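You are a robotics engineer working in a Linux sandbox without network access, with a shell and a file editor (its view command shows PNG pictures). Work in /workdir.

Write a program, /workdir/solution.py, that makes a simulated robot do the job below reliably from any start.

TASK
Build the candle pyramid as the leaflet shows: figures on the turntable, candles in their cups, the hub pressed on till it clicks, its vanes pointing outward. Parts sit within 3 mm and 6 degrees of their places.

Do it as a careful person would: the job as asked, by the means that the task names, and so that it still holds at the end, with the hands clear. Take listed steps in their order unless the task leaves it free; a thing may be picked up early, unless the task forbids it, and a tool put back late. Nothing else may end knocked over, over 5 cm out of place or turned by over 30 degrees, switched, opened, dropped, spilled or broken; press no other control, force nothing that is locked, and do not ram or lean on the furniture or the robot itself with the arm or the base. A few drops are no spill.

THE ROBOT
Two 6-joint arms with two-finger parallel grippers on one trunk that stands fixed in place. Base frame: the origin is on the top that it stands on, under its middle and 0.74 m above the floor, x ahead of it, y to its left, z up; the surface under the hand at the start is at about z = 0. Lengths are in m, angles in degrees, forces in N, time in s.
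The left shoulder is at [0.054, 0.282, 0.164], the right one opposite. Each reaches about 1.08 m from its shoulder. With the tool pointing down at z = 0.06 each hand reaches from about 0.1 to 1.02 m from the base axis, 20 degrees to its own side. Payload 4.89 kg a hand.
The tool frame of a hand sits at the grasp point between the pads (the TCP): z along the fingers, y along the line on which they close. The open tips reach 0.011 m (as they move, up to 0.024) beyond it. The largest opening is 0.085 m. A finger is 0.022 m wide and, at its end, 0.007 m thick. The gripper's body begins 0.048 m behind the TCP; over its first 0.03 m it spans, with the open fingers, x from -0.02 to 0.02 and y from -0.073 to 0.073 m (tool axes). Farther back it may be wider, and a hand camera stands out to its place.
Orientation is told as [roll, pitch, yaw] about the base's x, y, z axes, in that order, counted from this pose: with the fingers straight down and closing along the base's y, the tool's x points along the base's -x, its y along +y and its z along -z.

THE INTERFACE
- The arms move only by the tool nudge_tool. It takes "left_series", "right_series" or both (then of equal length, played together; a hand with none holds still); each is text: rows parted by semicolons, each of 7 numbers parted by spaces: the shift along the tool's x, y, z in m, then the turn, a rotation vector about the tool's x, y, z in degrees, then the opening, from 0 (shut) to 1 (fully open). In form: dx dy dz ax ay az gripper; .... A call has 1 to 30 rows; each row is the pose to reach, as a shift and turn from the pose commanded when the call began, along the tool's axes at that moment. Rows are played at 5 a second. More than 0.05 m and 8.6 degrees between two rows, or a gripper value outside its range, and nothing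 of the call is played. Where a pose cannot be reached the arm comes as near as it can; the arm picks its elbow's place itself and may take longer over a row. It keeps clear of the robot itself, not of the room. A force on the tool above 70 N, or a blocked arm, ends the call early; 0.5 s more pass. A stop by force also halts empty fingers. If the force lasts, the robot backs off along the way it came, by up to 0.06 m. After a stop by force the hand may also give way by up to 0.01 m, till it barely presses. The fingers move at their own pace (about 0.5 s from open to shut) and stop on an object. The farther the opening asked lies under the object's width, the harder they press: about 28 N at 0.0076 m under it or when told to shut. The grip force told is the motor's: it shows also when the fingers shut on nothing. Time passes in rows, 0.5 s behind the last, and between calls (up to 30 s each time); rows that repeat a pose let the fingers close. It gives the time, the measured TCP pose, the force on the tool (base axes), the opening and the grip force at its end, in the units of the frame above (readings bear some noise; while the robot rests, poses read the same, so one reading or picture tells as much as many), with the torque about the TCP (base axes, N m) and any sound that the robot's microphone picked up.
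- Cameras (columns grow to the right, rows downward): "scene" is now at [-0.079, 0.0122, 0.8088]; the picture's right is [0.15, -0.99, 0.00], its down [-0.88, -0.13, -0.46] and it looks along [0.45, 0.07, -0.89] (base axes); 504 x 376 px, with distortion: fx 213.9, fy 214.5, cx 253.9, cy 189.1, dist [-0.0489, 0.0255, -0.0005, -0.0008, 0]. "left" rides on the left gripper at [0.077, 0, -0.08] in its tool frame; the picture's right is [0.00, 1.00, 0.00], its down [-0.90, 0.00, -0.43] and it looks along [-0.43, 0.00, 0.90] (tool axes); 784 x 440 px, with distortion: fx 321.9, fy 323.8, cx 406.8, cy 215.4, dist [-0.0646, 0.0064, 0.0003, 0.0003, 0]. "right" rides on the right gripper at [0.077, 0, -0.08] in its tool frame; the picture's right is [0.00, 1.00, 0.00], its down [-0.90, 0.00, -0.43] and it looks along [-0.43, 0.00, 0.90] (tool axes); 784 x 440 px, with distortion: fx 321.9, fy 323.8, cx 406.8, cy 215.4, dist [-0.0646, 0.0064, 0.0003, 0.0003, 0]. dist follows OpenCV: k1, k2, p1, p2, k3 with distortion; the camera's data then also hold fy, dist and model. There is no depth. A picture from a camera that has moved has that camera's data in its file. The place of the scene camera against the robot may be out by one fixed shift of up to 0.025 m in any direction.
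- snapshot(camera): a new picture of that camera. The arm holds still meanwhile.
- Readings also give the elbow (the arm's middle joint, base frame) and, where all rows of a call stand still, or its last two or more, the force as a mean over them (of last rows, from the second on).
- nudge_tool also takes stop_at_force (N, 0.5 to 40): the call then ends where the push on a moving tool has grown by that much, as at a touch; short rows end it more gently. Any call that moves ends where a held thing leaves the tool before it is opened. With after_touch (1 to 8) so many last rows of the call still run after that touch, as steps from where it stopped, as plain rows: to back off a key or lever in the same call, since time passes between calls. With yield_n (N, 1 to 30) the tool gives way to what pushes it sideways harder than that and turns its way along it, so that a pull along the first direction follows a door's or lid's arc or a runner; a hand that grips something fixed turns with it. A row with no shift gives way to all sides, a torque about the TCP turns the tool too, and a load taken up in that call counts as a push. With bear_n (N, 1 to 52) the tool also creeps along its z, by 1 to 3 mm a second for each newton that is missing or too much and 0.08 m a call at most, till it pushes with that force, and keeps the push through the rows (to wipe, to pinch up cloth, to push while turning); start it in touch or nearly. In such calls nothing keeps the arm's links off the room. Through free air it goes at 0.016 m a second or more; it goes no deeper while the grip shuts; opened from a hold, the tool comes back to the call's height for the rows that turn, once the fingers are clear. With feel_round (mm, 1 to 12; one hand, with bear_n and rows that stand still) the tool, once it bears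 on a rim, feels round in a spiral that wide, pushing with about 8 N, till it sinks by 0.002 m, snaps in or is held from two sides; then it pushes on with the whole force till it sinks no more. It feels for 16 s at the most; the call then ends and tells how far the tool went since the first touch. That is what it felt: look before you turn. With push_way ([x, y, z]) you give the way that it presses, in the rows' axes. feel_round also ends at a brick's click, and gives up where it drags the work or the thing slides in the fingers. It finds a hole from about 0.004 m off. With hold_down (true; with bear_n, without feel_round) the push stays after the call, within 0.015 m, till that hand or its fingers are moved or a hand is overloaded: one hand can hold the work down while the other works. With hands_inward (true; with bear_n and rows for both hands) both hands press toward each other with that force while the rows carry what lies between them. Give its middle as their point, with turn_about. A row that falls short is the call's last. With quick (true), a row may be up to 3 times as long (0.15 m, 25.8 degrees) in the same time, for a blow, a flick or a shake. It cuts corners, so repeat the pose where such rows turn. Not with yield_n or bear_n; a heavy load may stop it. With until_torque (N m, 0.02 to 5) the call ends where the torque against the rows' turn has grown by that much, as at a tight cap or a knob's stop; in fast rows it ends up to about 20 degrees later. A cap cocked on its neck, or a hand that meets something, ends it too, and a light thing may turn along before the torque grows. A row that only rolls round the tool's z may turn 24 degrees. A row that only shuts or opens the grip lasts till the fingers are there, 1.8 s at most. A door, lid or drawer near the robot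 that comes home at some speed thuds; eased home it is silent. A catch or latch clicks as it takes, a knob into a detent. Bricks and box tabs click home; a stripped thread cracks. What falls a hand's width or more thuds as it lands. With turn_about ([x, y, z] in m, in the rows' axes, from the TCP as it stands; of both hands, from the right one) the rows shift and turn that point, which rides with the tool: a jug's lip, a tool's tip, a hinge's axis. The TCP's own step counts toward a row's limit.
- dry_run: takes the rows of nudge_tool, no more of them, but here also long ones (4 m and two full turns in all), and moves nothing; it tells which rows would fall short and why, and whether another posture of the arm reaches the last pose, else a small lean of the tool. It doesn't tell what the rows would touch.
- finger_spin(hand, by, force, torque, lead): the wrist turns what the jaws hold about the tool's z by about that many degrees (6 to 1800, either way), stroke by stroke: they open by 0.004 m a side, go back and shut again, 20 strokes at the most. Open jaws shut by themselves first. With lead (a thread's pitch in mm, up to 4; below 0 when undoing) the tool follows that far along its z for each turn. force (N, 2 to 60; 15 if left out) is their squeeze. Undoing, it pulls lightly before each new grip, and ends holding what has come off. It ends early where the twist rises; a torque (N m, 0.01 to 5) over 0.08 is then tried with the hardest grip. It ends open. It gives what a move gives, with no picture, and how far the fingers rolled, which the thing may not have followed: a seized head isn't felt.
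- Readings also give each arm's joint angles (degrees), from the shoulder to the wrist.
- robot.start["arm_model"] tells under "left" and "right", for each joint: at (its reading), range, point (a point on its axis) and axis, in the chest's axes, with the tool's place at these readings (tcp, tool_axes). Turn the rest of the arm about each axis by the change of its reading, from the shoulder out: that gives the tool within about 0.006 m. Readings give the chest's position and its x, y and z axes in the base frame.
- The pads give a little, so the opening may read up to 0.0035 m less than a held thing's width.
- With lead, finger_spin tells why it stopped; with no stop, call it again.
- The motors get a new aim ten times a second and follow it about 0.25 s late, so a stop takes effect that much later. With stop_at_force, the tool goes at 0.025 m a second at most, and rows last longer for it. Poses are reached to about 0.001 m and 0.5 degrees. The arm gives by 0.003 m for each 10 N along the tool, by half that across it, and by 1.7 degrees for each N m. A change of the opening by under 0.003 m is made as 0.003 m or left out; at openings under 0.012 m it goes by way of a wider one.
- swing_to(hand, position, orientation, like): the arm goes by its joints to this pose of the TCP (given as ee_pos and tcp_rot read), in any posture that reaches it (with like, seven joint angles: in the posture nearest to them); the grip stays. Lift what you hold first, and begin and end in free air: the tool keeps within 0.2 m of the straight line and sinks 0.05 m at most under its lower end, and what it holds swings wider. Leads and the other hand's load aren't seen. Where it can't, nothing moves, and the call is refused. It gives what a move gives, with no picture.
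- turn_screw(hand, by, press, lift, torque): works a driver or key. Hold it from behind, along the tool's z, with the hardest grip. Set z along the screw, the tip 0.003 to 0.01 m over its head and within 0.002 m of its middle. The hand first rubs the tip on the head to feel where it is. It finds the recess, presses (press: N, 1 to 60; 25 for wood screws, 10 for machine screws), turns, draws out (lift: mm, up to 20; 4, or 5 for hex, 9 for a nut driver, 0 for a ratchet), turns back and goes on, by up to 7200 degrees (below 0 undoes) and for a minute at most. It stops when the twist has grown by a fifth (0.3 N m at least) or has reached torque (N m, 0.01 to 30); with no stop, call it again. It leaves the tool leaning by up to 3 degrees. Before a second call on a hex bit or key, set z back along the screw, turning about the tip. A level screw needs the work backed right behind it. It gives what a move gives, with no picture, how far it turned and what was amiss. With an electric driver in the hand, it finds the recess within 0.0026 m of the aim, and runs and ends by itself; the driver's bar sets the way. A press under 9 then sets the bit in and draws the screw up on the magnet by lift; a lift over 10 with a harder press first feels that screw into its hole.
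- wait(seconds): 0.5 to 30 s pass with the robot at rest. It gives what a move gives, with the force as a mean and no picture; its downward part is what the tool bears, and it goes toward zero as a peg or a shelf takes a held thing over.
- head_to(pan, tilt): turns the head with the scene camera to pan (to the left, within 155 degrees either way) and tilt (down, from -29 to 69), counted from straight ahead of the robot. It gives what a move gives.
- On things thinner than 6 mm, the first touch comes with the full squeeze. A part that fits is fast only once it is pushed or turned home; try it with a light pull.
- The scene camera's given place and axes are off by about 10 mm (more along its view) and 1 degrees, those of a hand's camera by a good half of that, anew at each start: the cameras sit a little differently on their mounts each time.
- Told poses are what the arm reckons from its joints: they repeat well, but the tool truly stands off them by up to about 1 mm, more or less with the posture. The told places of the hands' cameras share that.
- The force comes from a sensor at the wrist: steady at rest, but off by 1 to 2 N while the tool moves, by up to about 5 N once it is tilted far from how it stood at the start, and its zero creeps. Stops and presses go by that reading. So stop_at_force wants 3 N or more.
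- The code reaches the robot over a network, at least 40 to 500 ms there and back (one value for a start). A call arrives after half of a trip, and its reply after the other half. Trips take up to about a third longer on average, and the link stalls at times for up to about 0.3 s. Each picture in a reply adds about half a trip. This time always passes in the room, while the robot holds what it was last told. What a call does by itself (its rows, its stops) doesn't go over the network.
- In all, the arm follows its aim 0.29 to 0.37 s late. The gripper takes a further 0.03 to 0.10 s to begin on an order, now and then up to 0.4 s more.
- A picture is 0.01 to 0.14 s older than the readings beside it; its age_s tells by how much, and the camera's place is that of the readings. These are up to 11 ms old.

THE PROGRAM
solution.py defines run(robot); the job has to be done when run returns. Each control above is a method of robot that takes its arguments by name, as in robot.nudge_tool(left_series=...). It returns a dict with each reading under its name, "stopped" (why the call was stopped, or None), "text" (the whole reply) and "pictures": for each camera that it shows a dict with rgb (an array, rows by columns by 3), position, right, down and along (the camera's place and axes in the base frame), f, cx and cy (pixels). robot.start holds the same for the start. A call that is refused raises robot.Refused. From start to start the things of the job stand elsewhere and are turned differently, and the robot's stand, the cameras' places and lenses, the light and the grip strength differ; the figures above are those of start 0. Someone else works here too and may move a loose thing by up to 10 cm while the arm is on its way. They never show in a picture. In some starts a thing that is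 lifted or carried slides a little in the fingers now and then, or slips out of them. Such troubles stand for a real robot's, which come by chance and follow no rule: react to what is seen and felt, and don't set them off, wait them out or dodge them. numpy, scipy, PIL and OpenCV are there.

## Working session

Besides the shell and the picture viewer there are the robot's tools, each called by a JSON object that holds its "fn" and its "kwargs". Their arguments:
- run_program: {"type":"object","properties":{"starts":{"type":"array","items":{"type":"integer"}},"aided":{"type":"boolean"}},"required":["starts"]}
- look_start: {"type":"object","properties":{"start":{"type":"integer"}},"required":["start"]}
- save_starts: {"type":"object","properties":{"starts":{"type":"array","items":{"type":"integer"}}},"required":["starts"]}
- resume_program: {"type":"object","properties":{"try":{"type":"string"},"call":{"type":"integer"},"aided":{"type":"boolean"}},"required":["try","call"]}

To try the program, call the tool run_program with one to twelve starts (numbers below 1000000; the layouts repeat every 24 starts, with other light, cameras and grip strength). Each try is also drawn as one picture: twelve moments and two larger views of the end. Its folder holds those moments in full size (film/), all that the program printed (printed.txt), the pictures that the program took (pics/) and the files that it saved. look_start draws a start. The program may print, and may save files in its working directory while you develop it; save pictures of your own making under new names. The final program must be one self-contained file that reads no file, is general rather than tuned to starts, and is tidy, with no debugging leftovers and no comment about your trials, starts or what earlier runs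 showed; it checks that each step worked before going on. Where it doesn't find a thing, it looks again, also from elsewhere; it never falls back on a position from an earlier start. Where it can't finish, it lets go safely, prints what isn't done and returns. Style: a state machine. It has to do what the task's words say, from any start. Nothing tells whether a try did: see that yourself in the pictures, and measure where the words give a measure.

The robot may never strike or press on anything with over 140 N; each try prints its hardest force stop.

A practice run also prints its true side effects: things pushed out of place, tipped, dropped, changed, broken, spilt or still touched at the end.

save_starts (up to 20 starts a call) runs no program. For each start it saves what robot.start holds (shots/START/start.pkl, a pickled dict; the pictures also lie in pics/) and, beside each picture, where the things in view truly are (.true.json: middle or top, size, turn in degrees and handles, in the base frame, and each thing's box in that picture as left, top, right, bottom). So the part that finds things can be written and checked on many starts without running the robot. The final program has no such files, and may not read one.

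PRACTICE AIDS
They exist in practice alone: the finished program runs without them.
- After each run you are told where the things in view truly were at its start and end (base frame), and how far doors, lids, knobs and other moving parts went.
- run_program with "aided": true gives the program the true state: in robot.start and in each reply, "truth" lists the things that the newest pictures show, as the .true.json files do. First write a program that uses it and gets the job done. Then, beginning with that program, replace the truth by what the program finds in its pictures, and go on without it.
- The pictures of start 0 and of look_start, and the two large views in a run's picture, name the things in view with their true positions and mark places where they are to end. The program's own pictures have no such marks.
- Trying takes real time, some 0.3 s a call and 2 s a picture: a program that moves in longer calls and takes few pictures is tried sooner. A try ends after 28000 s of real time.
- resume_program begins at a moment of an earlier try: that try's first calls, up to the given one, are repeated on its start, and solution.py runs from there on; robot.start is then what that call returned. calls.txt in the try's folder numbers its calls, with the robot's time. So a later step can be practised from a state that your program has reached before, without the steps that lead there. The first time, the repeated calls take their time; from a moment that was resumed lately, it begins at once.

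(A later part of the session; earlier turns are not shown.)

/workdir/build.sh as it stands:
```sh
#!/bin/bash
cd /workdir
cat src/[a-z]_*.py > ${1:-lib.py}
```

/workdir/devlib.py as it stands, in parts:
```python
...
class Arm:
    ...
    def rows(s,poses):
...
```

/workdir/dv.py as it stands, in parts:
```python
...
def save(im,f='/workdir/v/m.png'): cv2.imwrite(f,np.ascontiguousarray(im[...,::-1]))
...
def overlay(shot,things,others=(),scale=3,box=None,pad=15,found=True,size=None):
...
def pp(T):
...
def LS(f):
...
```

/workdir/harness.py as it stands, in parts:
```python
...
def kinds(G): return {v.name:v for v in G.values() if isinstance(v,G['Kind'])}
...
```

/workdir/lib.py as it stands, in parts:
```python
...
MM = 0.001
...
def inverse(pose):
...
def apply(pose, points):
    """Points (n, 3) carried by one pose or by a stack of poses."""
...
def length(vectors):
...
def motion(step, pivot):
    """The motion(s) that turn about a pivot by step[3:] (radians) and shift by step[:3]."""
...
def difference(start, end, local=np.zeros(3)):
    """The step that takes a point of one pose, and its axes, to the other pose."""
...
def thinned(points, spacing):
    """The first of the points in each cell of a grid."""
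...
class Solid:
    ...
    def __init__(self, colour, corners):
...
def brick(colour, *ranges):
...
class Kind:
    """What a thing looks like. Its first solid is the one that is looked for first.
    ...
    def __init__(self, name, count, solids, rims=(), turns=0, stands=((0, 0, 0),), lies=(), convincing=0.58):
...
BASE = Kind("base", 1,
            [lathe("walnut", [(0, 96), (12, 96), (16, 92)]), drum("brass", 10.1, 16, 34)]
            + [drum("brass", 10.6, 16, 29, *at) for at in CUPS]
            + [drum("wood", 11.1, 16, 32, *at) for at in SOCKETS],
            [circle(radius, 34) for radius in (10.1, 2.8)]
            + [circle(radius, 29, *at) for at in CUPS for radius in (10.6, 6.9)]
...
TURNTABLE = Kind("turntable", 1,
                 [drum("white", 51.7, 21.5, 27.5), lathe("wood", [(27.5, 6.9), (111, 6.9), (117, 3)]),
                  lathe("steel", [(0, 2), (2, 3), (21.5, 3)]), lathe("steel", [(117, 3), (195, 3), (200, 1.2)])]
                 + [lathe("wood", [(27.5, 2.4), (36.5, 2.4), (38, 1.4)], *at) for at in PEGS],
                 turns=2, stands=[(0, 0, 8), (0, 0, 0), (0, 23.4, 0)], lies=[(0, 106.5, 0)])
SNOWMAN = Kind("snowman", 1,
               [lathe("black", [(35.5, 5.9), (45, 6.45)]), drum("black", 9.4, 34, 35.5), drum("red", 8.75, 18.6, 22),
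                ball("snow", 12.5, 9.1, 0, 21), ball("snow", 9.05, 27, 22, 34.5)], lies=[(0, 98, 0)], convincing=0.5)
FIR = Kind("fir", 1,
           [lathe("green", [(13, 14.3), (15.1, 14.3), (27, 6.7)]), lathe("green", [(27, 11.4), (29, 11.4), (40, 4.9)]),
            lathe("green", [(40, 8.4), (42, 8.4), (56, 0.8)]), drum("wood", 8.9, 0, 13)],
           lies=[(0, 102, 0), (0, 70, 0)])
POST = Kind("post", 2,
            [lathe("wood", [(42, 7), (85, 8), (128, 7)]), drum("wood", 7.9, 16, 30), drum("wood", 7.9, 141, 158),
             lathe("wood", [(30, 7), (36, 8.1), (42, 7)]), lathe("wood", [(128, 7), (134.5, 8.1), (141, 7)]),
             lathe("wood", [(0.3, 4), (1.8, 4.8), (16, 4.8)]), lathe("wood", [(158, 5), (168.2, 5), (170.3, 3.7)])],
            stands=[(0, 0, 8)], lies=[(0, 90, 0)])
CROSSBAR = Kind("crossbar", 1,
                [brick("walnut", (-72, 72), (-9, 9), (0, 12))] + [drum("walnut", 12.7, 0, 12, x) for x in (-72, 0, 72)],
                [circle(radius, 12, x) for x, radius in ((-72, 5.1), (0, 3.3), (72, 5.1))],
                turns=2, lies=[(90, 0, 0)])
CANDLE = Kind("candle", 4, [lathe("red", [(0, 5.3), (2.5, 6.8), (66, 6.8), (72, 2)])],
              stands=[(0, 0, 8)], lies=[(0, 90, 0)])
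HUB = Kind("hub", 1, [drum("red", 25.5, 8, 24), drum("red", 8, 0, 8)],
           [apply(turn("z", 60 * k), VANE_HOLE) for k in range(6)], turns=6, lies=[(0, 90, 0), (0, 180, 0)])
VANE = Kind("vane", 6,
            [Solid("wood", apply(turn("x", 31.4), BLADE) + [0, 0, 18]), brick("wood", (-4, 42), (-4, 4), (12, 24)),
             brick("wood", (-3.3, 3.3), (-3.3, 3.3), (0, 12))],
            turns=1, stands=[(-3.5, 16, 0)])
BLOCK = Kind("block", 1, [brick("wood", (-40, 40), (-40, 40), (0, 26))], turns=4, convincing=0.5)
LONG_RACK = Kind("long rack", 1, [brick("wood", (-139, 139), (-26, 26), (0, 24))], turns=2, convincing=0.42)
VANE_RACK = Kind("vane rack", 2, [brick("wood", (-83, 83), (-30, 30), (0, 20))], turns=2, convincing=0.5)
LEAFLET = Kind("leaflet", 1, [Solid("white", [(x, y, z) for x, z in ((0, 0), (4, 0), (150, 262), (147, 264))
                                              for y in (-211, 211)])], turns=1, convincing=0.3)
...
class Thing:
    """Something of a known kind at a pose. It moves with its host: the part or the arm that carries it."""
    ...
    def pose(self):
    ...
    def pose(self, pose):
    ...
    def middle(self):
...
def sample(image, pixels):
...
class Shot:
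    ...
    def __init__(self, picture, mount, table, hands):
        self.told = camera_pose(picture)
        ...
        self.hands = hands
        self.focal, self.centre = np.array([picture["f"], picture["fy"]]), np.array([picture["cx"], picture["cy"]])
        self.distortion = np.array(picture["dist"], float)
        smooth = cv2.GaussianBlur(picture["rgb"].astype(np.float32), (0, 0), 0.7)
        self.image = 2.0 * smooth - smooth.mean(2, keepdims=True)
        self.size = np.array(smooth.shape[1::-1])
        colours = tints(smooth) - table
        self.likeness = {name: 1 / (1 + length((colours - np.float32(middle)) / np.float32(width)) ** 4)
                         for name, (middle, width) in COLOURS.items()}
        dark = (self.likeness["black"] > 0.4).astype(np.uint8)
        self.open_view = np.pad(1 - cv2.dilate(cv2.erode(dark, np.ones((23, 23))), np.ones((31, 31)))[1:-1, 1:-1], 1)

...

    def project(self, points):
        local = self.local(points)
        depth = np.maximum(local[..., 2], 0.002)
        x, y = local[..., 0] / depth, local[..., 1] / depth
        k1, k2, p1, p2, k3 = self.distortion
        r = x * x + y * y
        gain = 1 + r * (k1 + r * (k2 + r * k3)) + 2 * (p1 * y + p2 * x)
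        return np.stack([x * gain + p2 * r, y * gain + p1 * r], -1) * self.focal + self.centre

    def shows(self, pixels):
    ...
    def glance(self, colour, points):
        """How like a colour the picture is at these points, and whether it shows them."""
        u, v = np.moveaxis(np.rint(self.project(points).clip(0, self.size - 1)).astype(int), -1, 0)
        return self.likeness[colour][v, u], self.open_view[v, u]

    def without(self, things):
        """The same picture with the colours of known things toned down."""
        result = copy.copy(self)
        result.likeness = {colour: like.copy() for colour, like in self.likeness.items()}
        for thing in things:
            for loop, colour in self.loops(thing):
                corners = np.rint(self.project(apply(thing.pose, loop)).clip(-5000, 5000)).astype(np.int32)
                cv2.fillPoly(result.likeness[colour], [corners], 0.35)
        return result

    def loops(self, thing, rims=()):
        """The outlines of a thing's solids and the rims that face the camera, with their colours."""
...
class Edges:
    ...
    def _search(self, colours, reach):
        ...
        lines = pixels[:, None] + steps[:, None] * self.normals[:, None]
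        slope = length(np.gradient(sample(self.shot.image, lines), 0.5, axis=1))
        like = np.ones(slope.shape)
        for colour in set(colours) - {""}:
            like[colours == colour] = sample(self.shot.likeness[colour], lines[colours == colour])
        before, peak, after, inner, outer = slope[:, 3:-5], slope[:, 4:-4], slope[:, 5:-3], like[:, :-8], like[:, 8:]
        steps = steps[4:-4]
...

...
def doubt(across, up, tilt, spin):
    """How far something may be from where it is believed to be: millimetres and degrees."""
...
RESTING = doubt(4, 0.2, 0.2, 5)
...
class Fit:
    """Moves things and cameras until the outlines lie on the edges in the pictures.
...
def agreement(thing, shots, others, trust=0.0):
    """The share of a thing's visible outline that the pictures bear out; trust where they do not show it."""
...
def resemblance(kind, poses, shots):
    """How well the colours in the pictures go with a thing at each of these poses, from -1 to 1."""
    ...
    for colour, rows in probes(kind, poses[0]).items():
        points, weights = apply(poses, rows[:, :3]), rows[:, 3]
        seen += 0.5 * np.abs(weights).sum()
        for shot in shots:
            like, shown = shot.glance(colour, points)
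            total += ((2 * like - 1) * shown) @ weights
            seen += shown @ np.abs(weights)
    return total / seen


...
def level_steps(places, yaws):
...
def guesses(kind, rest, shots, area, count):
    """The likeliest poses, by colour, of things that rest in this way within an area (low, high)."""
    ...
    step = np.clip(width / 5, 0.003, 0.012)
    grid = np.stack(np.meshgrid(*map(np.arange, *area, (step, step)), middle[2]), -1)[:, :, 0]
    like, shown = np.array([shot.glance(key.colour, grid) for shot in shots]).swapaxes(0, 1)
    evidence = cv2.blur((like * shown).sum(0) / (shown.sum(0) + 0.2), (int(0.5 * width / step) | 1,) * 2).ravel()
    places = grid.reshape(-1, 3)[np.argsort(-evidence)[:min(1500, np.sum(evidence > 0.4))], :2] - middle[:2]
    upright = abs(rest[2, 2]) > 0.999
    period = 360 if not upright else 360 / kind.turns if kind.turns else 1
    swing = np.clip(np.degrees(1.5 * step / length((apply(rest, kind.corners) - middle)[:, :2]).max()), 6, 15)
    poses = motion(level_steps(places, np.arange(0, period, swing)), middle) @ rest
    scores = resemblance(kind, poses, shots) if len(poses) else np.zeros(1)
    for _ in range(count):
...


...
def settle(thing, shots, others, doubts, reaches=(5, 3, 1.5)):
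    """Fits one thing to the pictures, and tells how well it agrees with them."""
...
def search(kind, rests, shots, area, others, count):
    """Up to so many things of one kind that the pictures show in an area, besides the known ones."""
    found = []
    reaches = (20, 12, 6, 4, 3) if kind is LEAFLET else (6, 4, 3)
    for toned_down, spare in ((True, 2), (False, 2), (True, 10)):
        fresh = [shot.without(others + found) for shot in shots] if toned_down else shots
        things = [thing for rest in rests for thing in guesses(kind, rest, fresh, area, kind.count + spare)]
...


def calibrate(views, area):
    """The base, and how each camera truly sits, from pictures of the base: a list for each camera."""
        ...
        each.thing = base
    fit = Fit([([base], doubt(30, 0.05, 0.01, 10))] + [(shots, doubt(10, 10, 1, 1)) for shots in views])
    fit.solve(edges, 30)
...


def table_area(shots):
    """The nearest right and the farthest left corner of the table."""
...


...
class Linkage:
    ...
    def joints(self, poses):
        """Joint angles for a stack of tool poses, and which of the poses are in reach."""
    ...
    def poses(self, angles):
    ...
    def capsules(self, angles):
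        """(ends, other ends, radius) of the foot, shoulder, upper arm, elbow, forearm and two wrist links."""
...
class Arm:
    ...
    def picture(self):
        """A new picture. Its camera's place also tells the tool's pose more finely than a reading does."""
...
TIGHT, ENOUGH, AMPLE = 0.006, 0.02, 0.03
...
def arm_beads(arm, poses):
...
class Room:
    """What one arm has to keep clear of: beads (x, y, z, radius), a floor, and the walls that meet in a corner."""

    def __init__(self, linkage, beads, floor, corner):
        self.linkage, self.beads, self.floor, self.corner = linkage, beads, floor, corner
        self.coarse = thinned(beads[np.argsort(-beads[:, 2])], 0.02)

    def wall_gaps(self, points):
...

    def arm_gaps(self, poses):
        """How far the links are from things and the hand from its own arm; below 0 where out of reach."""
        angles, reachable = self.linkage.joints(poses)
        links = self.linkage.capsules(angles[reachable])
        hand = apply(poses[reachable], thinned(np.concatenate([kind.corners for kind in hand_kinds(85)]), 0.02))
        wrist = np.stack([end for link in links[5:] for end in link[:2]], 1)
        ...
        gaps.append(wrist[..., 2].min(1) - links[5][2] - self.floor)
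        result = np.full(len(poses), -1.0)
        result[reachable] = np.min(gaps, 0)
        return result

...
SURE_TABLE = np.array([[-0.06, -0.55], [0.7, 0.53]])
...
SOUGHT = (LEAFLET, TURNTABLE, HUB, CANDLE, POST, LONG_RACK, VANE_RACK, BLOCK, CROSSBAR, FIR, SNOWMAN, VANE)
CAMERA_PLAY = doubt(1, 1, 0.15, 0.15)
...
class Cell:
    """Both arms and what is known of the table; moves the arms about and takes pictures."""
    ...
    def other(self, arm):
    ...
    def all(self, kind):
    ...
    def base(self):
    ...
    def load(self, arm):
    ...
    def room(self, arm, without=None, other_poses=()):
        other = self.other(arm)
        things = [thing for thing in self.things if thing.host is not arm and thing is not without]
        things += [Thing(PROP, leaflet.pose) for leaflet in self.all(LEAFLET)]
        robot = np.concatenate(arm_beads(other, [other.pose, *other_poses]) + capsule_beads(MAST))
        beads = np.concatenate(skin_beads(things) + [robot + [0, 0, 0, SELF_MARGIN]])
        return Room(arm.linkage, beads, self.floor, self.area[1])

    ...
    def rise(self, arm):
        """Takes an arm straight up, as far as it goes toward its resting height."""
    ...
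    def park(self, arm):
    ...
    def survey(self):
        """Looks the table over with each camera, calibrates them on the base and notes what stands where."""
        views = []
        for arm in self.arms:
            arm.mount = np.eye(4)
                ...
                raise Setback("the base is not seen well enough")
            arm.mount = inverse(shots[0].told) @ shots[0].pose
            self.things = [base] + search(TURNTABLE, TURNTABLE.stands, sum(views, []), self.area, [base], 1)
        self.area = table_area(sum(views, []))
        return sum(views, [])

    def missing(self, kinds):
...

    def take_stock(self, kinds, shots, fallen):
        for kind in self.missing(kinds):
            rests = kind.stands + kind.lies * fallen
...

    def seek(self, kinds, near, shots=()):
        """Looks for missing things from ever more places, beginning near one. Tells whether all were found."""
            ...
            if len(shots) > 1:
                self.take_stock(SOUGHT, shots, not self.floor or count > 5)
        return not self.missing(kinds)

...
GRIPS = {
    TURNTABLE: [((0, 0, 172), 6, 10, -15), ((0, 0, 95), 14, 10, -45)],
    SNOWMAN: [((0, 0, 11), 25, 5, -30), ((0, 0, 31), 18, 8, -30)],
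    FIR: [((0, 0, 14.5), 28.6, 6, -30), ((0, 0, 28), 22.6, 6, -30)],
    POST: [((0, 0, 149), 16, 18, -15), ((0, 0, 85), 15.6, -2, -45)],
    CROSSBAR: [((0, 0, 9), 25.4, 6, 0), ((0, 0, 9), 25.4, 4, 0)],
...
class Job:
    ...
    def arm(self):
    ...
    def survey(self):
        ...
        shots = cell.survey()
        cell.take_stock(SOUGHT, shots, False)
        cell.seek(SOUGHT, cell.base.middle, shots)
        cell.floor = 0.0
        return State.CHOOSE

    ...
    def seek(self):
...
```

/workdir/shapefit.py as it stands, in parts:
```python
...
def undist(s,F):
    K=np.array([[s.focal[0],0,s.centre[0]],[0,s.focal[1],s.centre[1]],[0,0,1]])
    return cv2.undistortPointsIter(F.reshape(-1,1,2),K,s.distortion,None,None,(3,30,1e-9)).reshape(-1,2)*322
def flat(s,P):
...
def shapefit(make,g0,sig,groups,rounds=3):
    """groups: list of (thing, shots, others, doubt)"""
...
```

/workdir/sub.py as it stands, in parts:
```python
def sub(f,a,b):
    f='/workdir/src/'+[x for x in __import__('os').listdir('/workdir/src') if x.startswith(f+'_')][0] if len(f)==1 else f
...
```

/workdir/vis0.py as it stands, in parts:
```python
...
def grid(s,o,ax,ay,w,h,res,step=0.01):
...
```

View /workdir/v/m.png

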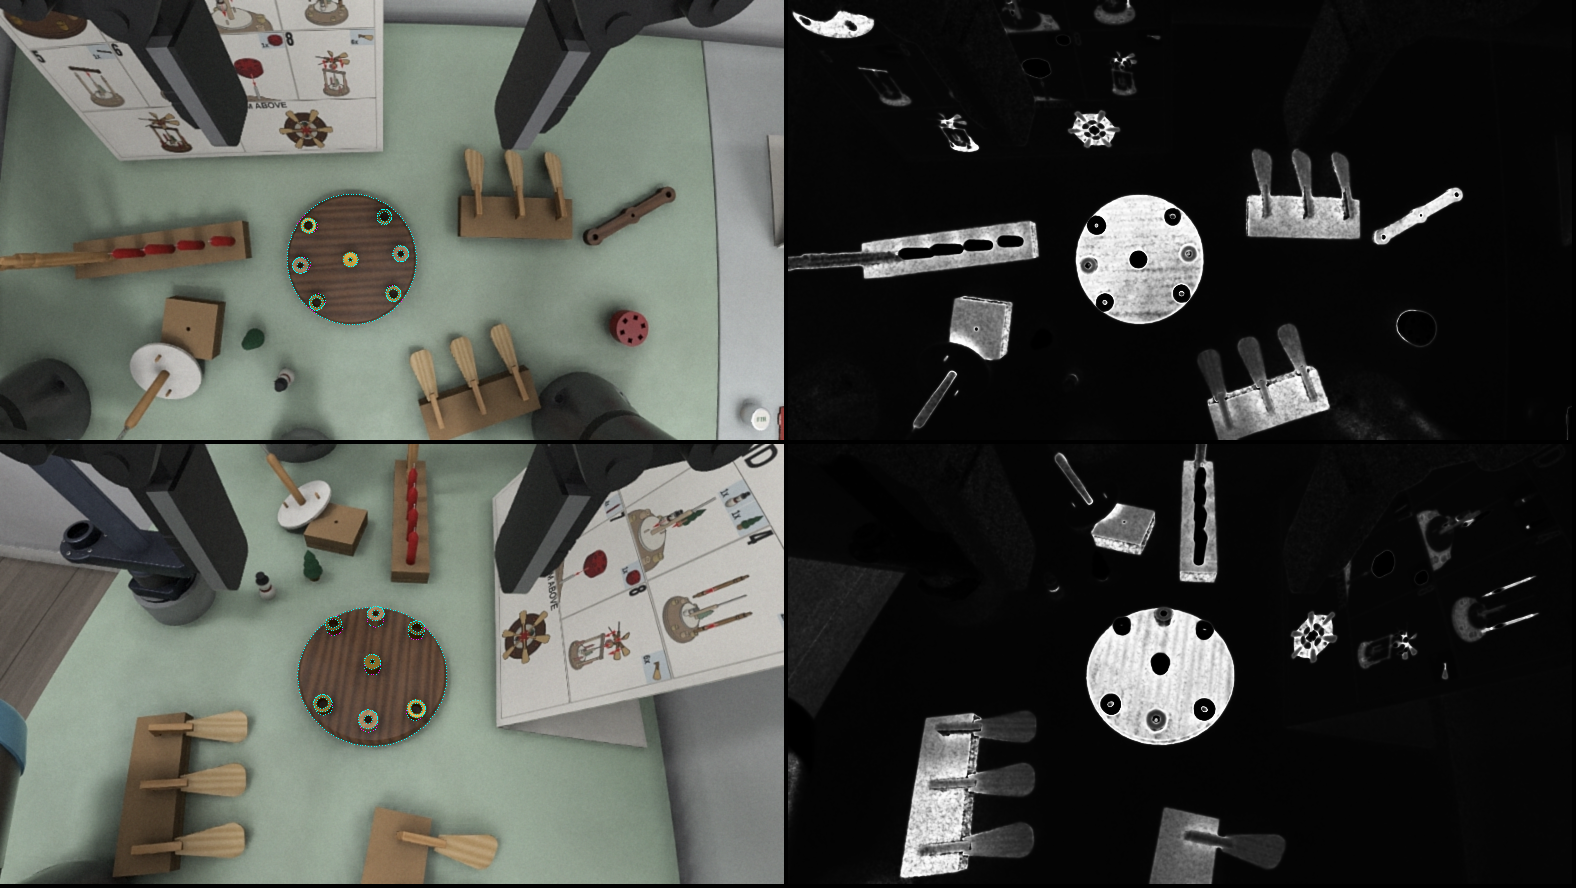

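```bash
cd /workdir && python - <<'E'
from sub import sub
sub('c','''        self.image = 2.0 * smooth - smooth.mean(2, keepdims=True)
''','''        self.image = (16 * (2.0 * smooth - smooth.mean(2, keepdims=True))).astype(np.int16)
''')
sub('c','''{name: 1 / (1 + length((colours - np.float32(middle)) / np.float32(width)) ** 4)
''','''{name: np.uint8(255 / (1 + length((colours - np.float32(middle)) / np.float32(width)) ** 4))
''')
sub('c','["black"] > 0.4','["black"] > 100')
sub('c','self.likeness[colour][v, u], self','self.likeness[colour][v, u] / np.float32(255), self')
sub('c','''    def without(self, things):
        """The same picture with the colours of known things toned down."""
        result = copy.copy(self)
        result.likeness = {colour: like.copy() for colour, like in self.likeness.items()}
        for thing in things:
            for loop, colour in self.loops(thing):
                corners = np.rint(self.project(apply(thing.pose, loop)).clip(-5000, 5000)).astype(np.int32)
                cv2.fillPoly(result.likeness[colour], [corners], 0.35)
''','''    def without(self, things, kind):
        """The same picture with the colours of a kind toned down where known things show them."""
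        result = copy.copy(self)
        result.likeness = {solid.colour: self.likeness[solid.colour].copy() for solid in kind.solids}
        for thing in things:
            for loop, colour in self.loops(thing):
                if colour in result.likeness:
                    corners = np.rint(self.project(apply(thing.pose, loop)).clip(-5000, 5000)).astype(np.int32)
                    cv2.fillPoly(result.likeness[colour], [corners], 90)
''')
sub('c','shot.without(others + found)','shot.without(others + found, kind)')
sub('c','sample(self.shot.image, lines), 0.5','sample(self.shot.image, lines) / 16, 0.5')
sub('c','lines[colours == colour])\n','lines[colours == colour]) / 255\n')
sub('c','''        points, weights = apply(poses, rows[:, :3]), rows[:, 3]
        seen += 0.5 * np.abs(weights).sum()
        for shot in shots:
            like, shown = shot.glance(colour, points)
            total += ((2 * like - 1) * shown) @ weights
            seen += shown @ np.abs(weights)
''','''        weights = np.float32(rows[:, 3])
        seen += 0.5 * np.abs(weights).sum()
        for some in np.array_split(np.arange(len(poses)), len(poses) // 300 + 1):
            points = np.float32(apply(poses[some], rows[:, :3]))
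            for shot in shots:
                like, shown = shot.glance(colour, points)
                total[some] += ((2 * like - 1) * shown) @ weights
                seen[some] += shown @ np.abs(weights)
''')
sub('c','''    def project(self, points):
        local = self.local(points)
        depth = np.maximum(local[..., 2], 0.002)
        x, y = local[..., 0] / depth, local[..., 1] / depth
        k1, k2, p1, p2, k3 = self.distortion
        r = x * x + y * y
        gain = 1 + r * (k1 + r * (k2 + r * k3)) + 2 * (p1 * y + p2 * x)
        return np.stack([x * gain + p2 * r, y * gain + p1 * r], -1) * self.focal + self.centre
''','''    def columns_and_rows(self, points):
        view = inverse(self.pose).astype(points.dtype)
        x, y, z = (view[:3, :3] @ points.reshape(-1, 3).T + view[:3, 3:]).reshape((3,) + points.shape[:-1])
        z = np.maximum(z, 0.002)
        x, y = x / z, y / z
        fx, fy, cx, cy, k1, k2, p1, p2, k3 = self.lens
        r = x * x + y * y
        gain = 1 + r * (k1 + r * (k2 + r * k3)) + 2 * (p1 * y + p2 * x)
        return (x * gain + p2 * r) * fx + cx, (y * gain + p1 * r) * fy + cy

    def project(self, points):
        return np.stack(self.columns_and_rows(points), -1)
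''')
sub('c','''        u, v = np.moveaxis(np.rint(self.project(points).clip(0, self.size - 1)).astype(int), -1, 0)
        return self.likeness[colour][v, u] / np.float32(255), self.open_view[v, u]
''','''        column, row = (np.int32(at.clip(0, size - 1) + 0.5)
                       for at, size in zip(self.columns_and_rows(points), self.size.tolist()))
        index = row * self.size[0] + column
        return self.likeness[colour].take(index) / np.float32(255), self.open_view.take(index)
''')
sub('c','''        self.focal, self.centre = np.array([picture["f"], picture["fy"]]), np.array([picture["cx"], picture["cy"]])
        self.distortion = np.array(picture["dist"], float)
''','''        self.lens = [float(value) for value in (*map(picture.get, ("f", "fy", "cx", "cy")), *picture["dist"])]
''')
sub('c','''middle[2]), -1)[:, :, 0]
''','''middle[2]), -1, dtype=np.float32)[:, :, 0]
''')
sub('f','''    def __init__(self, linkage, beads, floor, corner):
        self.linkage, self.beads, self.floor, self.corner = linkage, beads, floor, corner
        self.coarse = thinned(beads[np.argsort(-beads[:, 2])], 0.02)
''','''    def __init__(self, arm, beads, floor, corner):
        """Where the arm stands now always counts as clear, so that it can leave."""
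        self.linkage, self.beads, self.floor = arm.linkage, beads, floor
        self.corner = np.maximum(corner, arm_beads(arm, [arm.aim])[0][:, :2].max(0) + ENOUGH)
        self.coarse = thinned(beads[np.argsort(-beads[:, 2])], 0.02)
        self.allowance = np.maximum(0.0, TIGHT + 2 * MM - self.link_gaps(arm.aim[None]))
''')
sub('f','''    def arm_gaps(self, poses):
        """How far the links are from things and the hand from its own arm; below 0 where out of reach."""
        angles, reachable = self.linkage.joints(poses)
        links = self.linkage.capsules(angles[reachable])
        hand = apply(poses[reachable], thinned(''','''    def link_gaps(self, poses):
        """How far each link is from things and walls, and the hand and the wrist from their own arm."""
        links = self.linkage.capsules(self.linkage.joints(poses)[0])
        hand = apply(poses, thinned(''')
sub('f','''        result = np.full(len(poses), -1.0)
        result[reachable] = np.min(gaps, 0)
''','''        return np.array(gaps)

    def arm_gaps(self, poses):
        """The smallest gap of the links at each pose; below 0 where it is out of reach."""
        result, reachable = np.full(len(poses), -1.0), self.linkage.joints(poses)[1]
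        result[reachable] = (self.link_gaps(poses[reachable]) + self.allowance).min(0)
''')
sub('g','Room(arm.linkage,','Room(arm,')
sub('g','''            other = self.other(arm)
            if views or other.pose[1, 3] < 0.24:
                self.park(other)
            else:
                self.rise(other)
''','''            self.rise(self.other(arm))
            if self.all(TURNTABLE) or views:
                self.park(self.other(arm))
''')
E
./build.sh; cat > inv.py <<'E'
from dv import *
import resource
def shots_of(run,n=14):
    S=[LS(f) for f in sorted(glob.glob(f'runs/{run}/shot_*'))[:n]]
    for s in S: s.pose=s.told
    V=[v for v in ([s for s in S if s.side==side] for side in ('right','left')) if v]
    return S,calibrate(V,SURE_TABLE)
NAMES={'pyramid base':BASE,'turntable':TURNTABLE,'turned fir':FIR,'snowman':SNOWMAN,'turned post':POST,'small candle':CANDLE,'crossbar':CROSSBAR,'fan vane':VANE,'fan hub':HUB}
def truth_of(S): return {(NAMES.get(t['name']),tuple(t['centre'])) for s in S for t in s.truth or [] if 'centre' in t}
if __name__=='__main__':
  for run in sys.argv[1:]:
    t0=time.time(); S,B=shots_of(run); W=[B]; A=table_area(S); T=truth_of(S); o=[]
    for K in SOUGHT:
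        t=time.time(); F=search(K,K.stands,S,A,W,K.count); W+=F
        e=max([min([length(f.middle-c) for k,c in T if k is K]+[0]*(K not in NAMES.values())+[9])*1e3 for f in F]+[0])
        o.append(f"{K.name[:6]} {min([agreement(f,S,W) for f in F]+[1]):.2f}"+f' e{e:.0f}'*int(e>2.5)+' MISSING'*(len(F)<K.count)+f' {time.time()-t:.0f}s'*(time.time()-t>3))
    print(run,f'{time.time()-t0:.0f}s',resource.getrusage(0).ru_maxrss//1000,'MB','|'.join(o),flush=True)
    pickle.dump(([(w.kind.name,w.pose) for w in W],A),open(f"v/world{int(run.split('start')[1])%24}.pkl",'wb'))
E
export OMP_NUM_THREADS=1; (python inv.py 020_start{25,27,29,30,31} > v/o1.txt 2>&1 & python inv.py 020_start{32,33,34,35} > v/o2.txt 2>&1; wait); cat v/o1.txt v/o2.txt
```

```text
020_start25 18s 232 MB leafle 0.87|turnta 0.89|hub 0.92 e9000|candle 0.71|post 0.80|long r 0.69|vane r 0.85|block 0.96|crossb 0.84|fir 0.86|snowma 0.73|vane 0.82 e63 5s
020_start27 15s 328 MB leafle 0.82|turnta 0.88|hub 0.88 e9000|candle 0.62|post 0.70|long r 0.50|vane r 0.84|block 1.00 MISSING|crossb 0.81|fir 0.78|snowma 0.65|vane 0.80 e62
020_start29 14s 332 MB leafle 0.84|turnta 0.87|hub 0.97 e9000|candle 0.71|post 0.81|long r 0.67|vane r 0.76|block 0.95|crossb 0.94|fir 0.90|snowma 0.76|vane 0.84
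020_start30 18s 332 MB leafle 0.85|turnta 0.88|hub 0.95 e9000|candle 0.69|post 0.68 MISSING 4s|long r 0.61|vane r 0.85|block 0.93|crossb 0.94|fir 0.86|snowma 0.66|vane 0.81
020_start31 14s 332 MB leafle 0.83|turnta 0.84|hub 0.91 e9000|candle 0.68|post 0.75|long r 0.49|vane r 0.69|block 0.90|crossb 0.70|fir 0.83|snowma 0.73|vane 0.76 e62
020_start32 14s 231 MB leafle 0.83|turnta 0.76|hub 0.58 e5|candle 0.61 e3|post 0.62 e4|long r 0.54|vane r 0.74|block 0.83|crossb 0.59|fir 0.64|snowma 0.52|vane 0.64
020_start33 14s 327 MB leafle 0.85|turnta 0.86|hub 0.91 e9000|candle 0.68|post 0.70 e3|long r 0.75|vane r 0.75|block 0.92|crossb 0.81|fir 0.84|snowma 0.71|vane 0.80 e62
020_start34 22s 330 MB leafle 0.87|turnta 0.88|hub 0.94 e9000|candle 0.69|post 0.64 MISSING 4s|long r 0.49|vane r 0.57|block 0.97|crossb 0.95|fir 0.90|snowma 0.72|vane 0.82 e62 7s
020_start35 23s 330 MB leafle 0.85|turnta 0.88|hub 0.87 e9000|candle 0.68|post 0.73 MISSING 4s|long r 0.50|vane r 0.50|block 0.91|crossb 0.71|fir 0.81|snowma 0.75|vane 0.73 e62 7s
```

```bash
cd /workdir && cat > t7.py <<'E'
from inv import *
K=harness.kinds(vars(lib)); rows=[]
for st,idx in ((32,(1,8)),(30,(7,8)),(27,(2,8))):
    S,B=shots_of(f'020_start{st}'); W=[Thing(K[n],p) for n,p in pickle.load(open(f'v/world{st%24}.pkl','rb'))[0]]
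    print(st,[f"{s.side[0]}{agreement(B,[s],W):.2f}" for s in S],[np.round(difference(np.eye(4),inverse(s.told)@s.pose)*1e3,1) for s in (S[0],S[-1])])
    rows.append(hs([overlay(S[i],W,W,scale=1,box=[0,0,784,440]) for i in idx]))
save(vs(rows))
E
python t7.py
```

```text
32 ['r0.91', 'r0.82', 'r0.87', 'r0.88', 'r0.84', 'r0.87', 'r0.88', 'l0.71', 'l0.76', 'l0.65', 'l0.80', 'l0.83', 'l0.91', 'l0.87'] [array([ -2. ,  -0. ,   5.8, -20.2,  -4.3,   7.2]), array([ -4.8,   5.3,   3.9, -10.9,  21. ,   7.1])]
30 ['r0.90', 'r0.86', 'r0.87', 'r0.87', 'r0.87', 'r0.87', 'r0.88', 'l0.90', 'l0.83', 'l0.91', 'l0.91', 'l0.91', 'l0.91', 'l0.92'] [array([ 4.7,  7.7,  5.8,  1.2, -7.6, -4.1]), array([  0.2,   3.7,  -7.6,   4.2, -20.8,   5.3])]
27 ['r0.88', 'r0.86', 'r0.86', 'r0.85', 'r0.83', 'r0.85', 'r0.82', 'l0.89', 'l0.83', 'l0.90', 'l0.88', 'l0.90', 'l0.89', 'l0.87'] [array([ 1.1,  2.8, -6.3, -7.9, -3.2, -6.3]), array([ 4.9,  7.5, -3.4, -2.6,  3.1, -0.1])]
```

View /workdir/v/m.png

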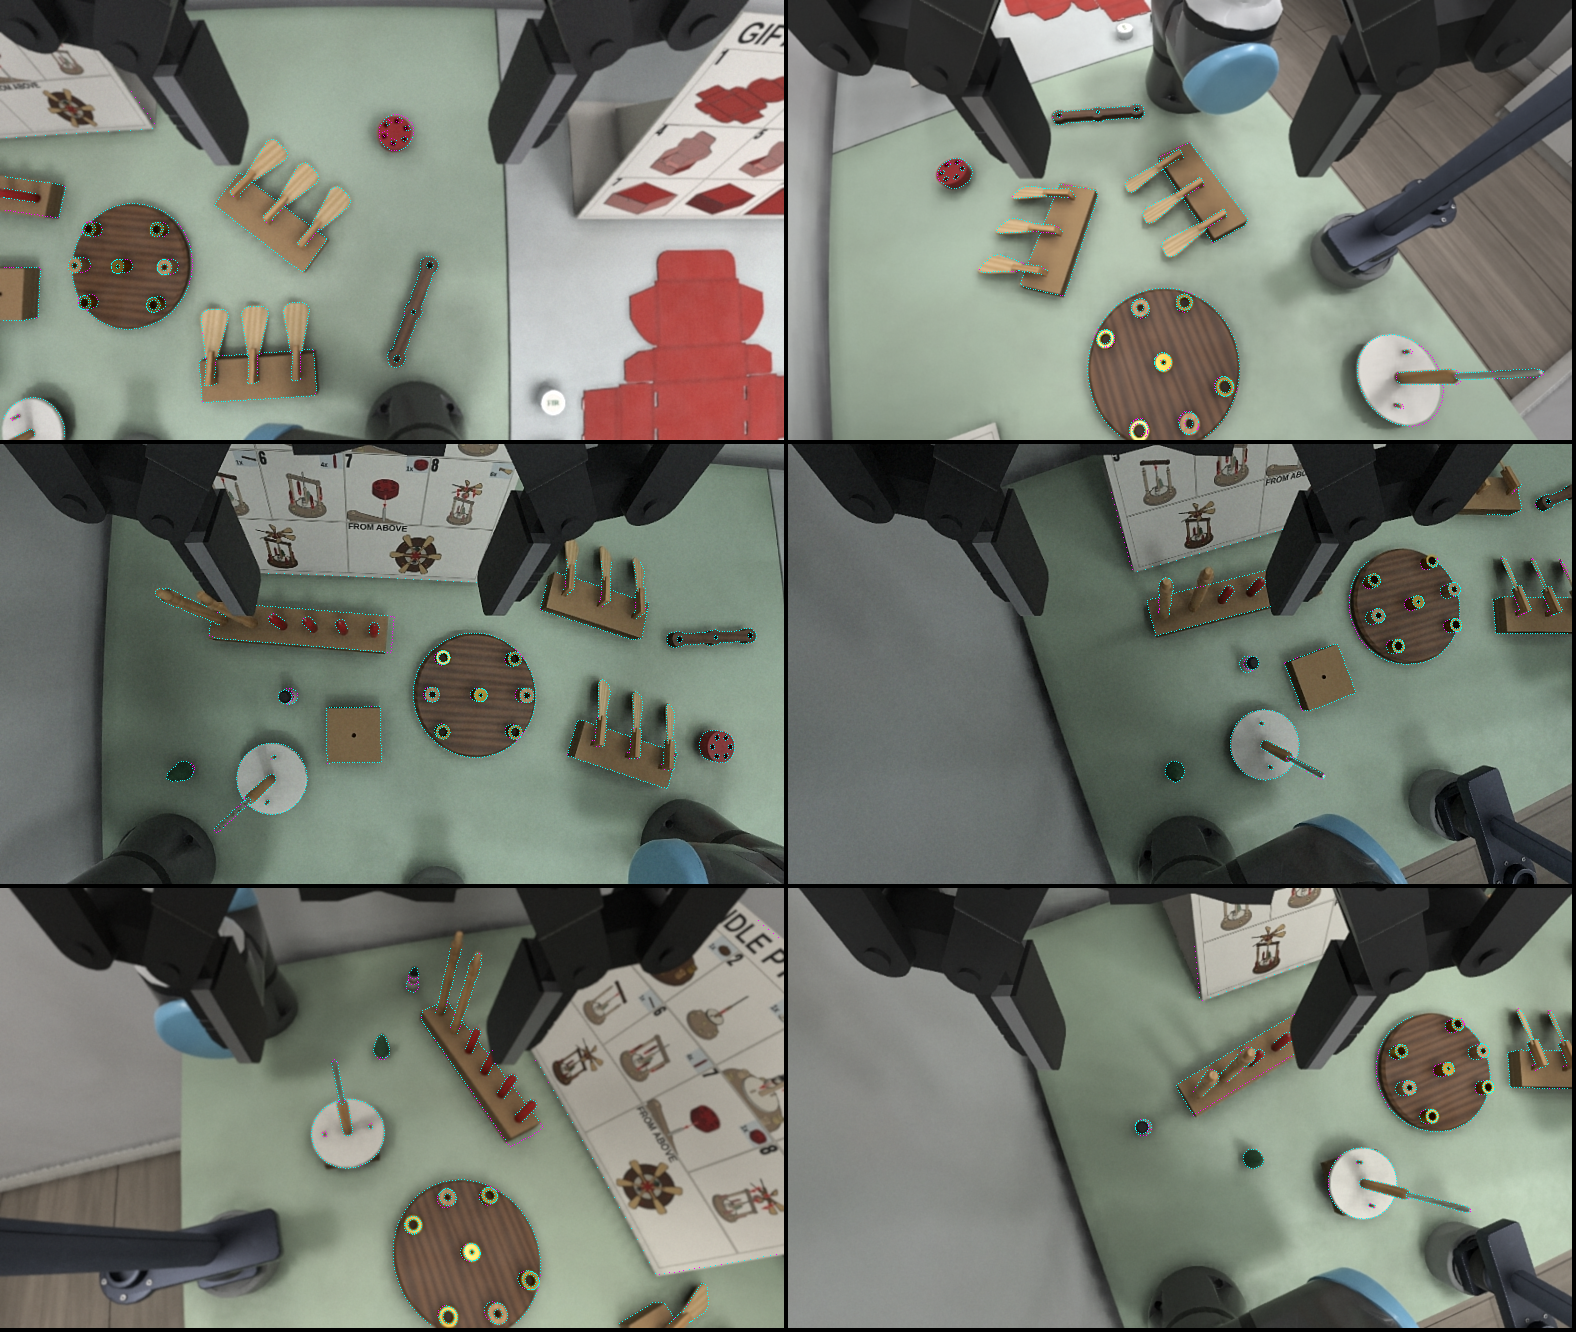

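```bash
cd /workdir && sed -i 's/K=np.array(\[\[s.focal.*/f=s.lens; K=np.array([[f[0],0,f[2]],[0,f[1],f[3]],[0,0,1]])/; s/K,s.distortion/K,np.array(f[4:])/' shapefit.py && cat > t7.py <<'E'
from inv import *
from shapefit import shapefit
K=harness.kinds(vars(lib))
for st in (32,30,34,35):
    S,B=shots_of(f'020_start{st}'); W,A=pickle.load(open(f'v/world{st%24}.pkl','rb')); W=[Thing(K[n],p) for n,p in W]
    M=lambda:[np.round(difference(np.eye(4),inverse(s.told)@s.pose)*1e3,1) for s in (S[0],S[-1])]
    print(st,M(),np.mean([agreement(w,S,W) for w in W]).round(3))
    U=[w for w in W if w.kind not in (LEAFLET,LONG_RACK)]
    Fit([([W[0]],doubt(30, 0.05, 0.01, 10))]+[([w],doubt(4,.5,1,5)) for w in U[1:]]+[([s for s in S if s.side==x],doubt(10,10,1,1)) for x in ('left','right')]).run(U,S,W,(3,2,1.5))
    print(st,M(),np.mean([agreement(w,S,W) for w in W]).round(3))
    P=[s.pose for s in S]
    Fit([([W[0]],doubt(1, 0.05, 0.01, 1))]+[([w],doubt(4,.5,1,5)) for w in U[1:]]+[([s],CAMERA_PLAY) for s in S]).run(U,S,W,(3,2,1.5))
    print(np.mean([agreement(w,S,W) for w in W]).round(3),np.abs([difference(p,s.pose)*1e3 for p,s in zip(P,S)]).max(0))
    if st!=32:
        O=[w for w in W if w.kind in (BASE,LEAFLET,TURNTABLE,HUB,CANDLE)]
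        print([c for k,c in truth_of(S) if k is POST])
        for g in guesses(POST,POST.stands[0],S,A,4): print(pp(g.pose),resemblance(POST,g.pose[None],S),round(settle(g,S,O,RESTING,(6,4,3)),2),round(settle(g,S,O,doubt(4,.2,2,1),(6,4,3)),2),pp(g.pose))
    R=[w for w in W if w.kind is LONG_RACK][0]
    for L in (133,136,139,142):
        R2=Thing(Kind("long rack", 1, [brick("wood", (-L, L), (-26, 26), (0, 24))]),R.pose); print(L,round(settle(R2,S,[w for w in W if w is not R],RESTING),2),end='; ')
    shapefit(lambda g:Kind('r',1,[brick("wood", (-g[0], g[0]), (-g[1], g[1]), (0, g[2]))]),[136,26,24],3,[(R,S,W,doubt(4,.05,.05,3))],4)
E
python t7.py
```

```text
32 [array([ -2. ,  -0. ,   5.8, -20.2,  -4.3,   7.2]), array([ -4.8,   5.3,   3.9, -10.9,  21. ,   7.1])] 0.721
32 [array([ -1.8,   1.1,   6.5, -17.5,  -4.4,   7.2]), array([ 1.2,  5.9,  3.6, -9.7,  7.5,  5.6])] 0.813
0.862 [0.7935 1.3425 1.4327 3.0766 2.3456 1.2006]
133 0.63; 136 0.65; 139 0.6; 142 0.52; 0.14 [135.48, 28.08, 23.62]
30 [array([ 4.7,  7.7,  5.8,  1.2, -7.6, -4.1]), array([  0.2,   3.7,  -7.6,   4.2, -20.8,   5.3])] 0.847
30 [array([ 4.3,  7.5,  6.1,  0.8, -6.8, -4.4]), array([  0.5,   3.6,  -7.7,   3.9, -21.5,   5.4])] 0.858
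0.865 [0.4777 1.3176 0.9796 1.2167 0.6969 0.5278]
[(0.433, 0.323, 0.093), (0.428, 0.277, 0.093)]
[433.1 325.1 7.7] yaw 15.0 tilt 0.0 [0.3405] 0.7 0.7 [433.6 325.0 7.7] yaw 17.7 tilt 0.0
[392.9 144.4 7.7] yaw 15.0 tilt 0.0 [0.3342] 0.27 0.28 [395.3 143.5 7.6] yaw 13.4 tilt 1.2
[396.1 185.6 7.7] yaw 15.0 tilt 0.0 [0.3127] 0.32 0.32 [400.2 183.2 7.7] yaw 12.4 tilt 2.7
[196.5 249.0 7.7] yaw -15.0 tilt 0.0 [0.3224] 0.49 0.5 [197.2 250.2 7.6] yaw -34.9 tilt 0.8
133 0.74; 136 0.75; 139 0.63; 142 0.61; 0.131 [134.99, 27.96, 23.6]
34 [array([  0. ,   9.6,   2.4,   2.4, -17.5,  -5.9]), array([-1. ,  1.6, -8.7,  1.3,  6.2, -9.5])] 0.839
34 [array([  0. ,   9. ,   2.4,   0.7, -17.2,  -6. ]), array([-0.6,  1.6, -8.6,  1.2,  5.3, -9.2])] 0.846
0.852 [0.777  0.8679 0.94   1.1071 1.4656 0.6902]
[(0.366, 0.295, 0.093), (0.371, 0.34, 0.093)]
[372.5 343.4 7.7] yaw 5.0 tilt 0.0 [0.3633] 0.65 0.65 [372.8 341.2 7.6] yaw 4.6 tilt 0.2
[115.8 214.6 7.7] yaw 15.0 tilt 0.0 [0.3136] 0.45 0.45 [117.4 209.9 7.5] yaw -11.0 tilt 0.5
[335.5 156.5 7.7] yaw 5.0 tilt 0.0 [0.292] 0.21 0.24 [337.3 158.2 7.7] yaw 11.9 tilt 1.6
[331.3 114.2 7.7] yaw 0.0 tilt 0.0 [0.2626] 0.23 0.24 [332.7 111.9 7.6] yaw -4.0 tilt 2.3
133 0.52; 136 0.52; 139 0.51; 142 0.51; 0.066 [136.61, 26.98, 20.24]
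35 [array([ -1.3,   2.2,   7.5, -10.1,   9.7,   7.3]), array([ 1.8, -1.3,  8.8, -3.2, -3.2,  5.8])] 0.781
35 [array([-1.1,  2.4,  7.9, -9.2,  9.2,  8. ]), array([ 2.7,  0.9,  8.5,  1.8, -5.1,  5.1])] 0.814
0.829 [0.573  1.0577 1.2518 1.0929 1.7622 0.8615]
[(0.368, 0.427, 0.093), (0.366, 0.381, 0.093)]
[129.9 -16.0 7.7] yaw -5.0 tilt 0.0 [0.3367] 0.47 0.46 [131.5 -16.0 7.5] yaw 22.6 tilt 0.8
[369.7 429.7 7.7] yaw -5.0 tilt 0.0 [0.327] 0.72 0.72 [369.1 428.4 7.7] yaw -1.7 tilt 0.6
[342.2 288.2 7.7] yaw -15.0 tilt 0.0 [0.2688] 0.16 0.2 [345.5 285.9 7.6] yaw -11.8 tilt 1.1
[346.4 333.6 7.7] yaw 10.0 tilt 0.0 [0.2491] 0.25 0.28 [349.5 333.8 7.6] yaw 8.5 tilt 2.3
133 0.42; 136 0.53; 139 0.53; 142 0.52; 0.089 [138.4, 26.55, 19.7]
```

```bash
cd /workdir && python - <<'E'
from sub import sub
sub('b','(-139, 139), (-26, 26), (0, 24))], turns=2, convincing=0.42','(-135, 135), (-28, 28), (0, 24))], turns=2, convincing=0.45')
sub('c','''    places = grid.reshape(-1, 3)[np.argsort(-evidence)[:min(1500, np.sum(evidence > 0.4))], :2] - middle[:2]
''','')
sub('c','''    poses = motion(level_steps(places, np.arange(0, period, swing)), middle) @ rest
''','''    yaws = np.arange(0, period, swing)
    places = grid.reshape(-1, 3)[np.argsort(-evidence)[:min(60000 // len(yaws), np.sum(evidence > 0.35))]] - middle
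    poses = np.tile(motion(level_steps([(0, 0)], yaws), middle) @ rest, (len(places), 1, 1))
    poses[:, :3, 3] += np.repeat(places, len(yaws), 0)
''')
sub('c','''    reaches = (20, 12, 6, 4, 3) if kind is LEAFLET else (6, 4, 3)''','''    reaches = [reach for reach in (20, 12) if reach < 100 * kind.radius] + [6, 4, 3]''')
sub('g','''        """Looks the table over with each camera, calibrates them on the base and notes what stands where."""
        views = []
''','''        """Looks the table over with each camera, calibrates them on the base and notes what stands where."""
        views, self.things = [], []
''')
sub('g','''        self.area = table_area(sum(views, []))
        return sum(views, [])
''','''        shots = sum(views, [])
        self.area = table_area(shots)
        for _ in range(2):
            self.take_stock(shots, False)
            freedoms = [([thing], doubt(4, 0.3, 0.5, 5)) for thing in self.things[1:]] + [([self.base], LEVEL)]
            Fit(freedoms + [(some, MOUNT_PLAY) for some in views]).run(self.things, shots, self.things, (3, 2, 1.5))
        for arm, some in zip(self.arms, views):
            arm.mount = inverse(some[0].told) @ some[0].pose
        return shots
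''')
sub('g','''            arm.mount = inverse(shots[0].told) @ shots[0].pose
''','')
sub('g','''    def take_stock(self, kinds, shots, fallen):
        for kind in self.missing(kinds):''','''    def take_stock(self, shots, fallen):
        for kind in self.missing(SOUGHT):''')
sub('g','self.take_stock(SOUGHT, shots,','self.take_stock(shots,')
sub('j','''        cell.take_stock(SOUGHT, shots, False)
        cell.seek(SOUGHT, cell.base.middle, shots)
''','''        cell.seek([LEAFLET, *GRIPS], cell.base.middle, shots)
''')
sub('c','''LOOSE = ''','''LEVEL = doubt(30, 0.05, 0.01, 10)
MOUNT_PLAY = doubt(10, 10, 1, 1)
LOOSE = ''')
sub('c','''[([base], doubt(30, 0.05, 0.01, 10))] + [(shots, doubt(10, 10, 1, 1)) for''','''[([base], LEVEL)] + [(shots, MOUNT_PLAY) for''')
sub('g','''            freedoms = [([thing], doubt(4, 0.3, 0.5, 5)) for thing in self.things[1:]] + [([self.base], LEVEL)]
            Fit(freedoms + [(some, MOUNT_PLAY) for some in views]).run(self.things, shots, self.things, (3, 2, 1.5))
''','''            refine_mounts(views, self.things)
''')
sub('c','''def table_area(''','''def refine_mounts(views, things):
    """Calibrates the cameras more finely, on all the things whose shapes are well known."""
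    marks = [thing for thing in things if thing.kind is not LEAFLET]
    freedoms = [([thing], LEVEL if thing.kind is BASE else doubt(4, 0.3, 0.5, 5)) for thing in marks]
    Fit(freedoms + [(shots, MOUNT_PLAY) for shots in views]).run(marks, sum(views, []), things, (3, 2, 1.5))


def table_area(''')
s=open('inv.py').read(); a=s.index("    t0=time")
open('inv.py','w').write(s[:a]+'''    t0=time.time(); S,B=shots_of(run); c=Cell.__new__(Cell); W=c.things=[B]; A=c.area=table_area(S); o=[]
    for _ in range(2): c.take_stock(S,False); refine_mounts([v for v in ([s for s in S if s.side==x] for x in ('right','left')) if v],W)
    for K in SOUGHT:
        F=c.all(K); o.append(f"{K.name[:6]} {min([agreement(f,S,W) for f in F]+[1]):.2f}"+' MISSING'*(len(F)<K.count))
'''+s[s.index("    print(run"):])
E
./build.sh; export OMP_NUM_THREADS=1; (python inv.py 020_start{25,27,29,30,31} > v/o1.txt 2>&1 & python inv.py 020_start{32,33,34,35} > v/o2.txt 2>&1; wait); cat v/o1.txt v/o2.txt
python - <<'E'
import pickle,glob
for f in sorted(glob.glob('shots/*/start.pkl')):
    d=pickle.load(open(f,'rb')); print(f.split('/')[1],[round(v*100) for v in list(d['left_ee_pos'])+list(d['right_ee_pos'])],round(d['left_joint angles'][0]),end=' | ')
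E
```

```text
020_start25 24s 293 MB leafle 0.88|turnta 0.90|hub 0.97|candle 0.89|post 0.90|long r 0.95|vane r 0.92|block 0.96|crossb 0.89|fir 0.87|snowma 0.75|vane 0.85
020_start27 22s 350 MB leafle 0.81|turnta 0.90|hub 0.92|candle 0.88|post 0.85|long r 0.93|vane r 0.90|block 1.00 MISSING|crossb 0.91|fir 0.81|snowma 0.69|vane 0.81
020_start29 20s 362 MB leafle 0.87|turnta 0.87|hub 0.98|candle 0.91|post 0.87|long r 0.96|vane r 0.85|block 0.95|crossb 0.95|fir 0.89|snowma 0.75|vane 0.85
020_start30 23s 362 MB leafle 0.85|turnta 0.88|hub 0.96|candle 0.89|post 0.83|long r 0.94|vane r 0.91|block 0.94|crossb 0.94|fir 0.86|snowma 0.68|vane 0.82
020_start31 17s 362 MB leafle 0.83|turnta 0.88|hub 0.95|candle 0.86|post 0.81|long r 0.93|vane r 0.79|block 0.91|crossb 0.88|fir 0.83|snowma 0.74|vane 0.84
020_start32 20s 281 MB leafle 0.82|turnta 0.84|hub 0.95|candle 0.78|post 0.75|long r 0.90|vane r 0.87|block 0.87|crossb 0.83|fir 0.78|snowma 0.65|vane 0.80
020_start33 20s 353 MB leafle 0.86|turnta 0.90|hub 0.94|candle 0.88|post 0.88|long r 0.94|vane r 0.80|block 0.94|crossb 0.92|fir 0.84|snowma 0.74|vane 0.85
020_start34 27s 353 MB leafle 0.87|turnta 0.88|hub 0.96|candle 0.89|post 0.70 MISSING|long r 0.96|vane r 0.86|block 0.98|crossb 0.96|fir 0.90|snowma 0.73|vane 0.83
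020_start35 24s 357 MB leafle 0.87|turnta 0.90|hub 0.96|candle 0.85|post 0.78 MISSING|long r 0.93|vane r 0.89|block 0.90|crossb 0.85|fir 0.80|snowma 0.73|vane 0.84
0 [49, 27, 26, 54, -17, 34] 3 | 1 [54, 15, 28, 60, -36, 32] 15 | 10 [54, 17, 36, 48, -29, 27] 14 | 11 [56, 40, 30, 55, -10, 32] -13 | 12 [53, 18, 36, 48, -29, 35] 12 | 13 [55, 32, 27, 62, -20, 28] -4 | 14 [50, 26, 30, 54, -17, 35] 4 | 15 [55, 13, 35, 51, -31, 26] 18 | 16 [64, 45, 31, 54, -14, 31] -16 | 17 [53, 18, 26, 49, -28, 35] 12 | 18 [54, 14, 35, 63, -35, 29] 16 | 19 [52, 22, 29, 49, -28, 29] 8 | 2 [55, 28, 29, 54, -14, 33] 0 | 20 [64, 8, 27, 56, -44, 31] 19 | 21 [64, 32, 33, 64, -29, 28] -4 | 22 [50, 25, 28, 51, -23, 29] 4 | 23 [48, 36, 30, 56, -4, 28] -10 | 3 [54, 15, 33, 53, -41, 34] 16 | 4 [53, 19, 27, 51, -28, 27] 12 | 5 [55, 11, 28, 62, -39, 29] 19 | 6 [55, 10, 27, 49, -28, 29] 20 | 7 [32, 22, 23, 65, -28, 27] 13 | 8 [51, 24, 32, 54, -14, 26] 6 | 9 [53, 18, 36, 49, -36, 25] 13 | 
```

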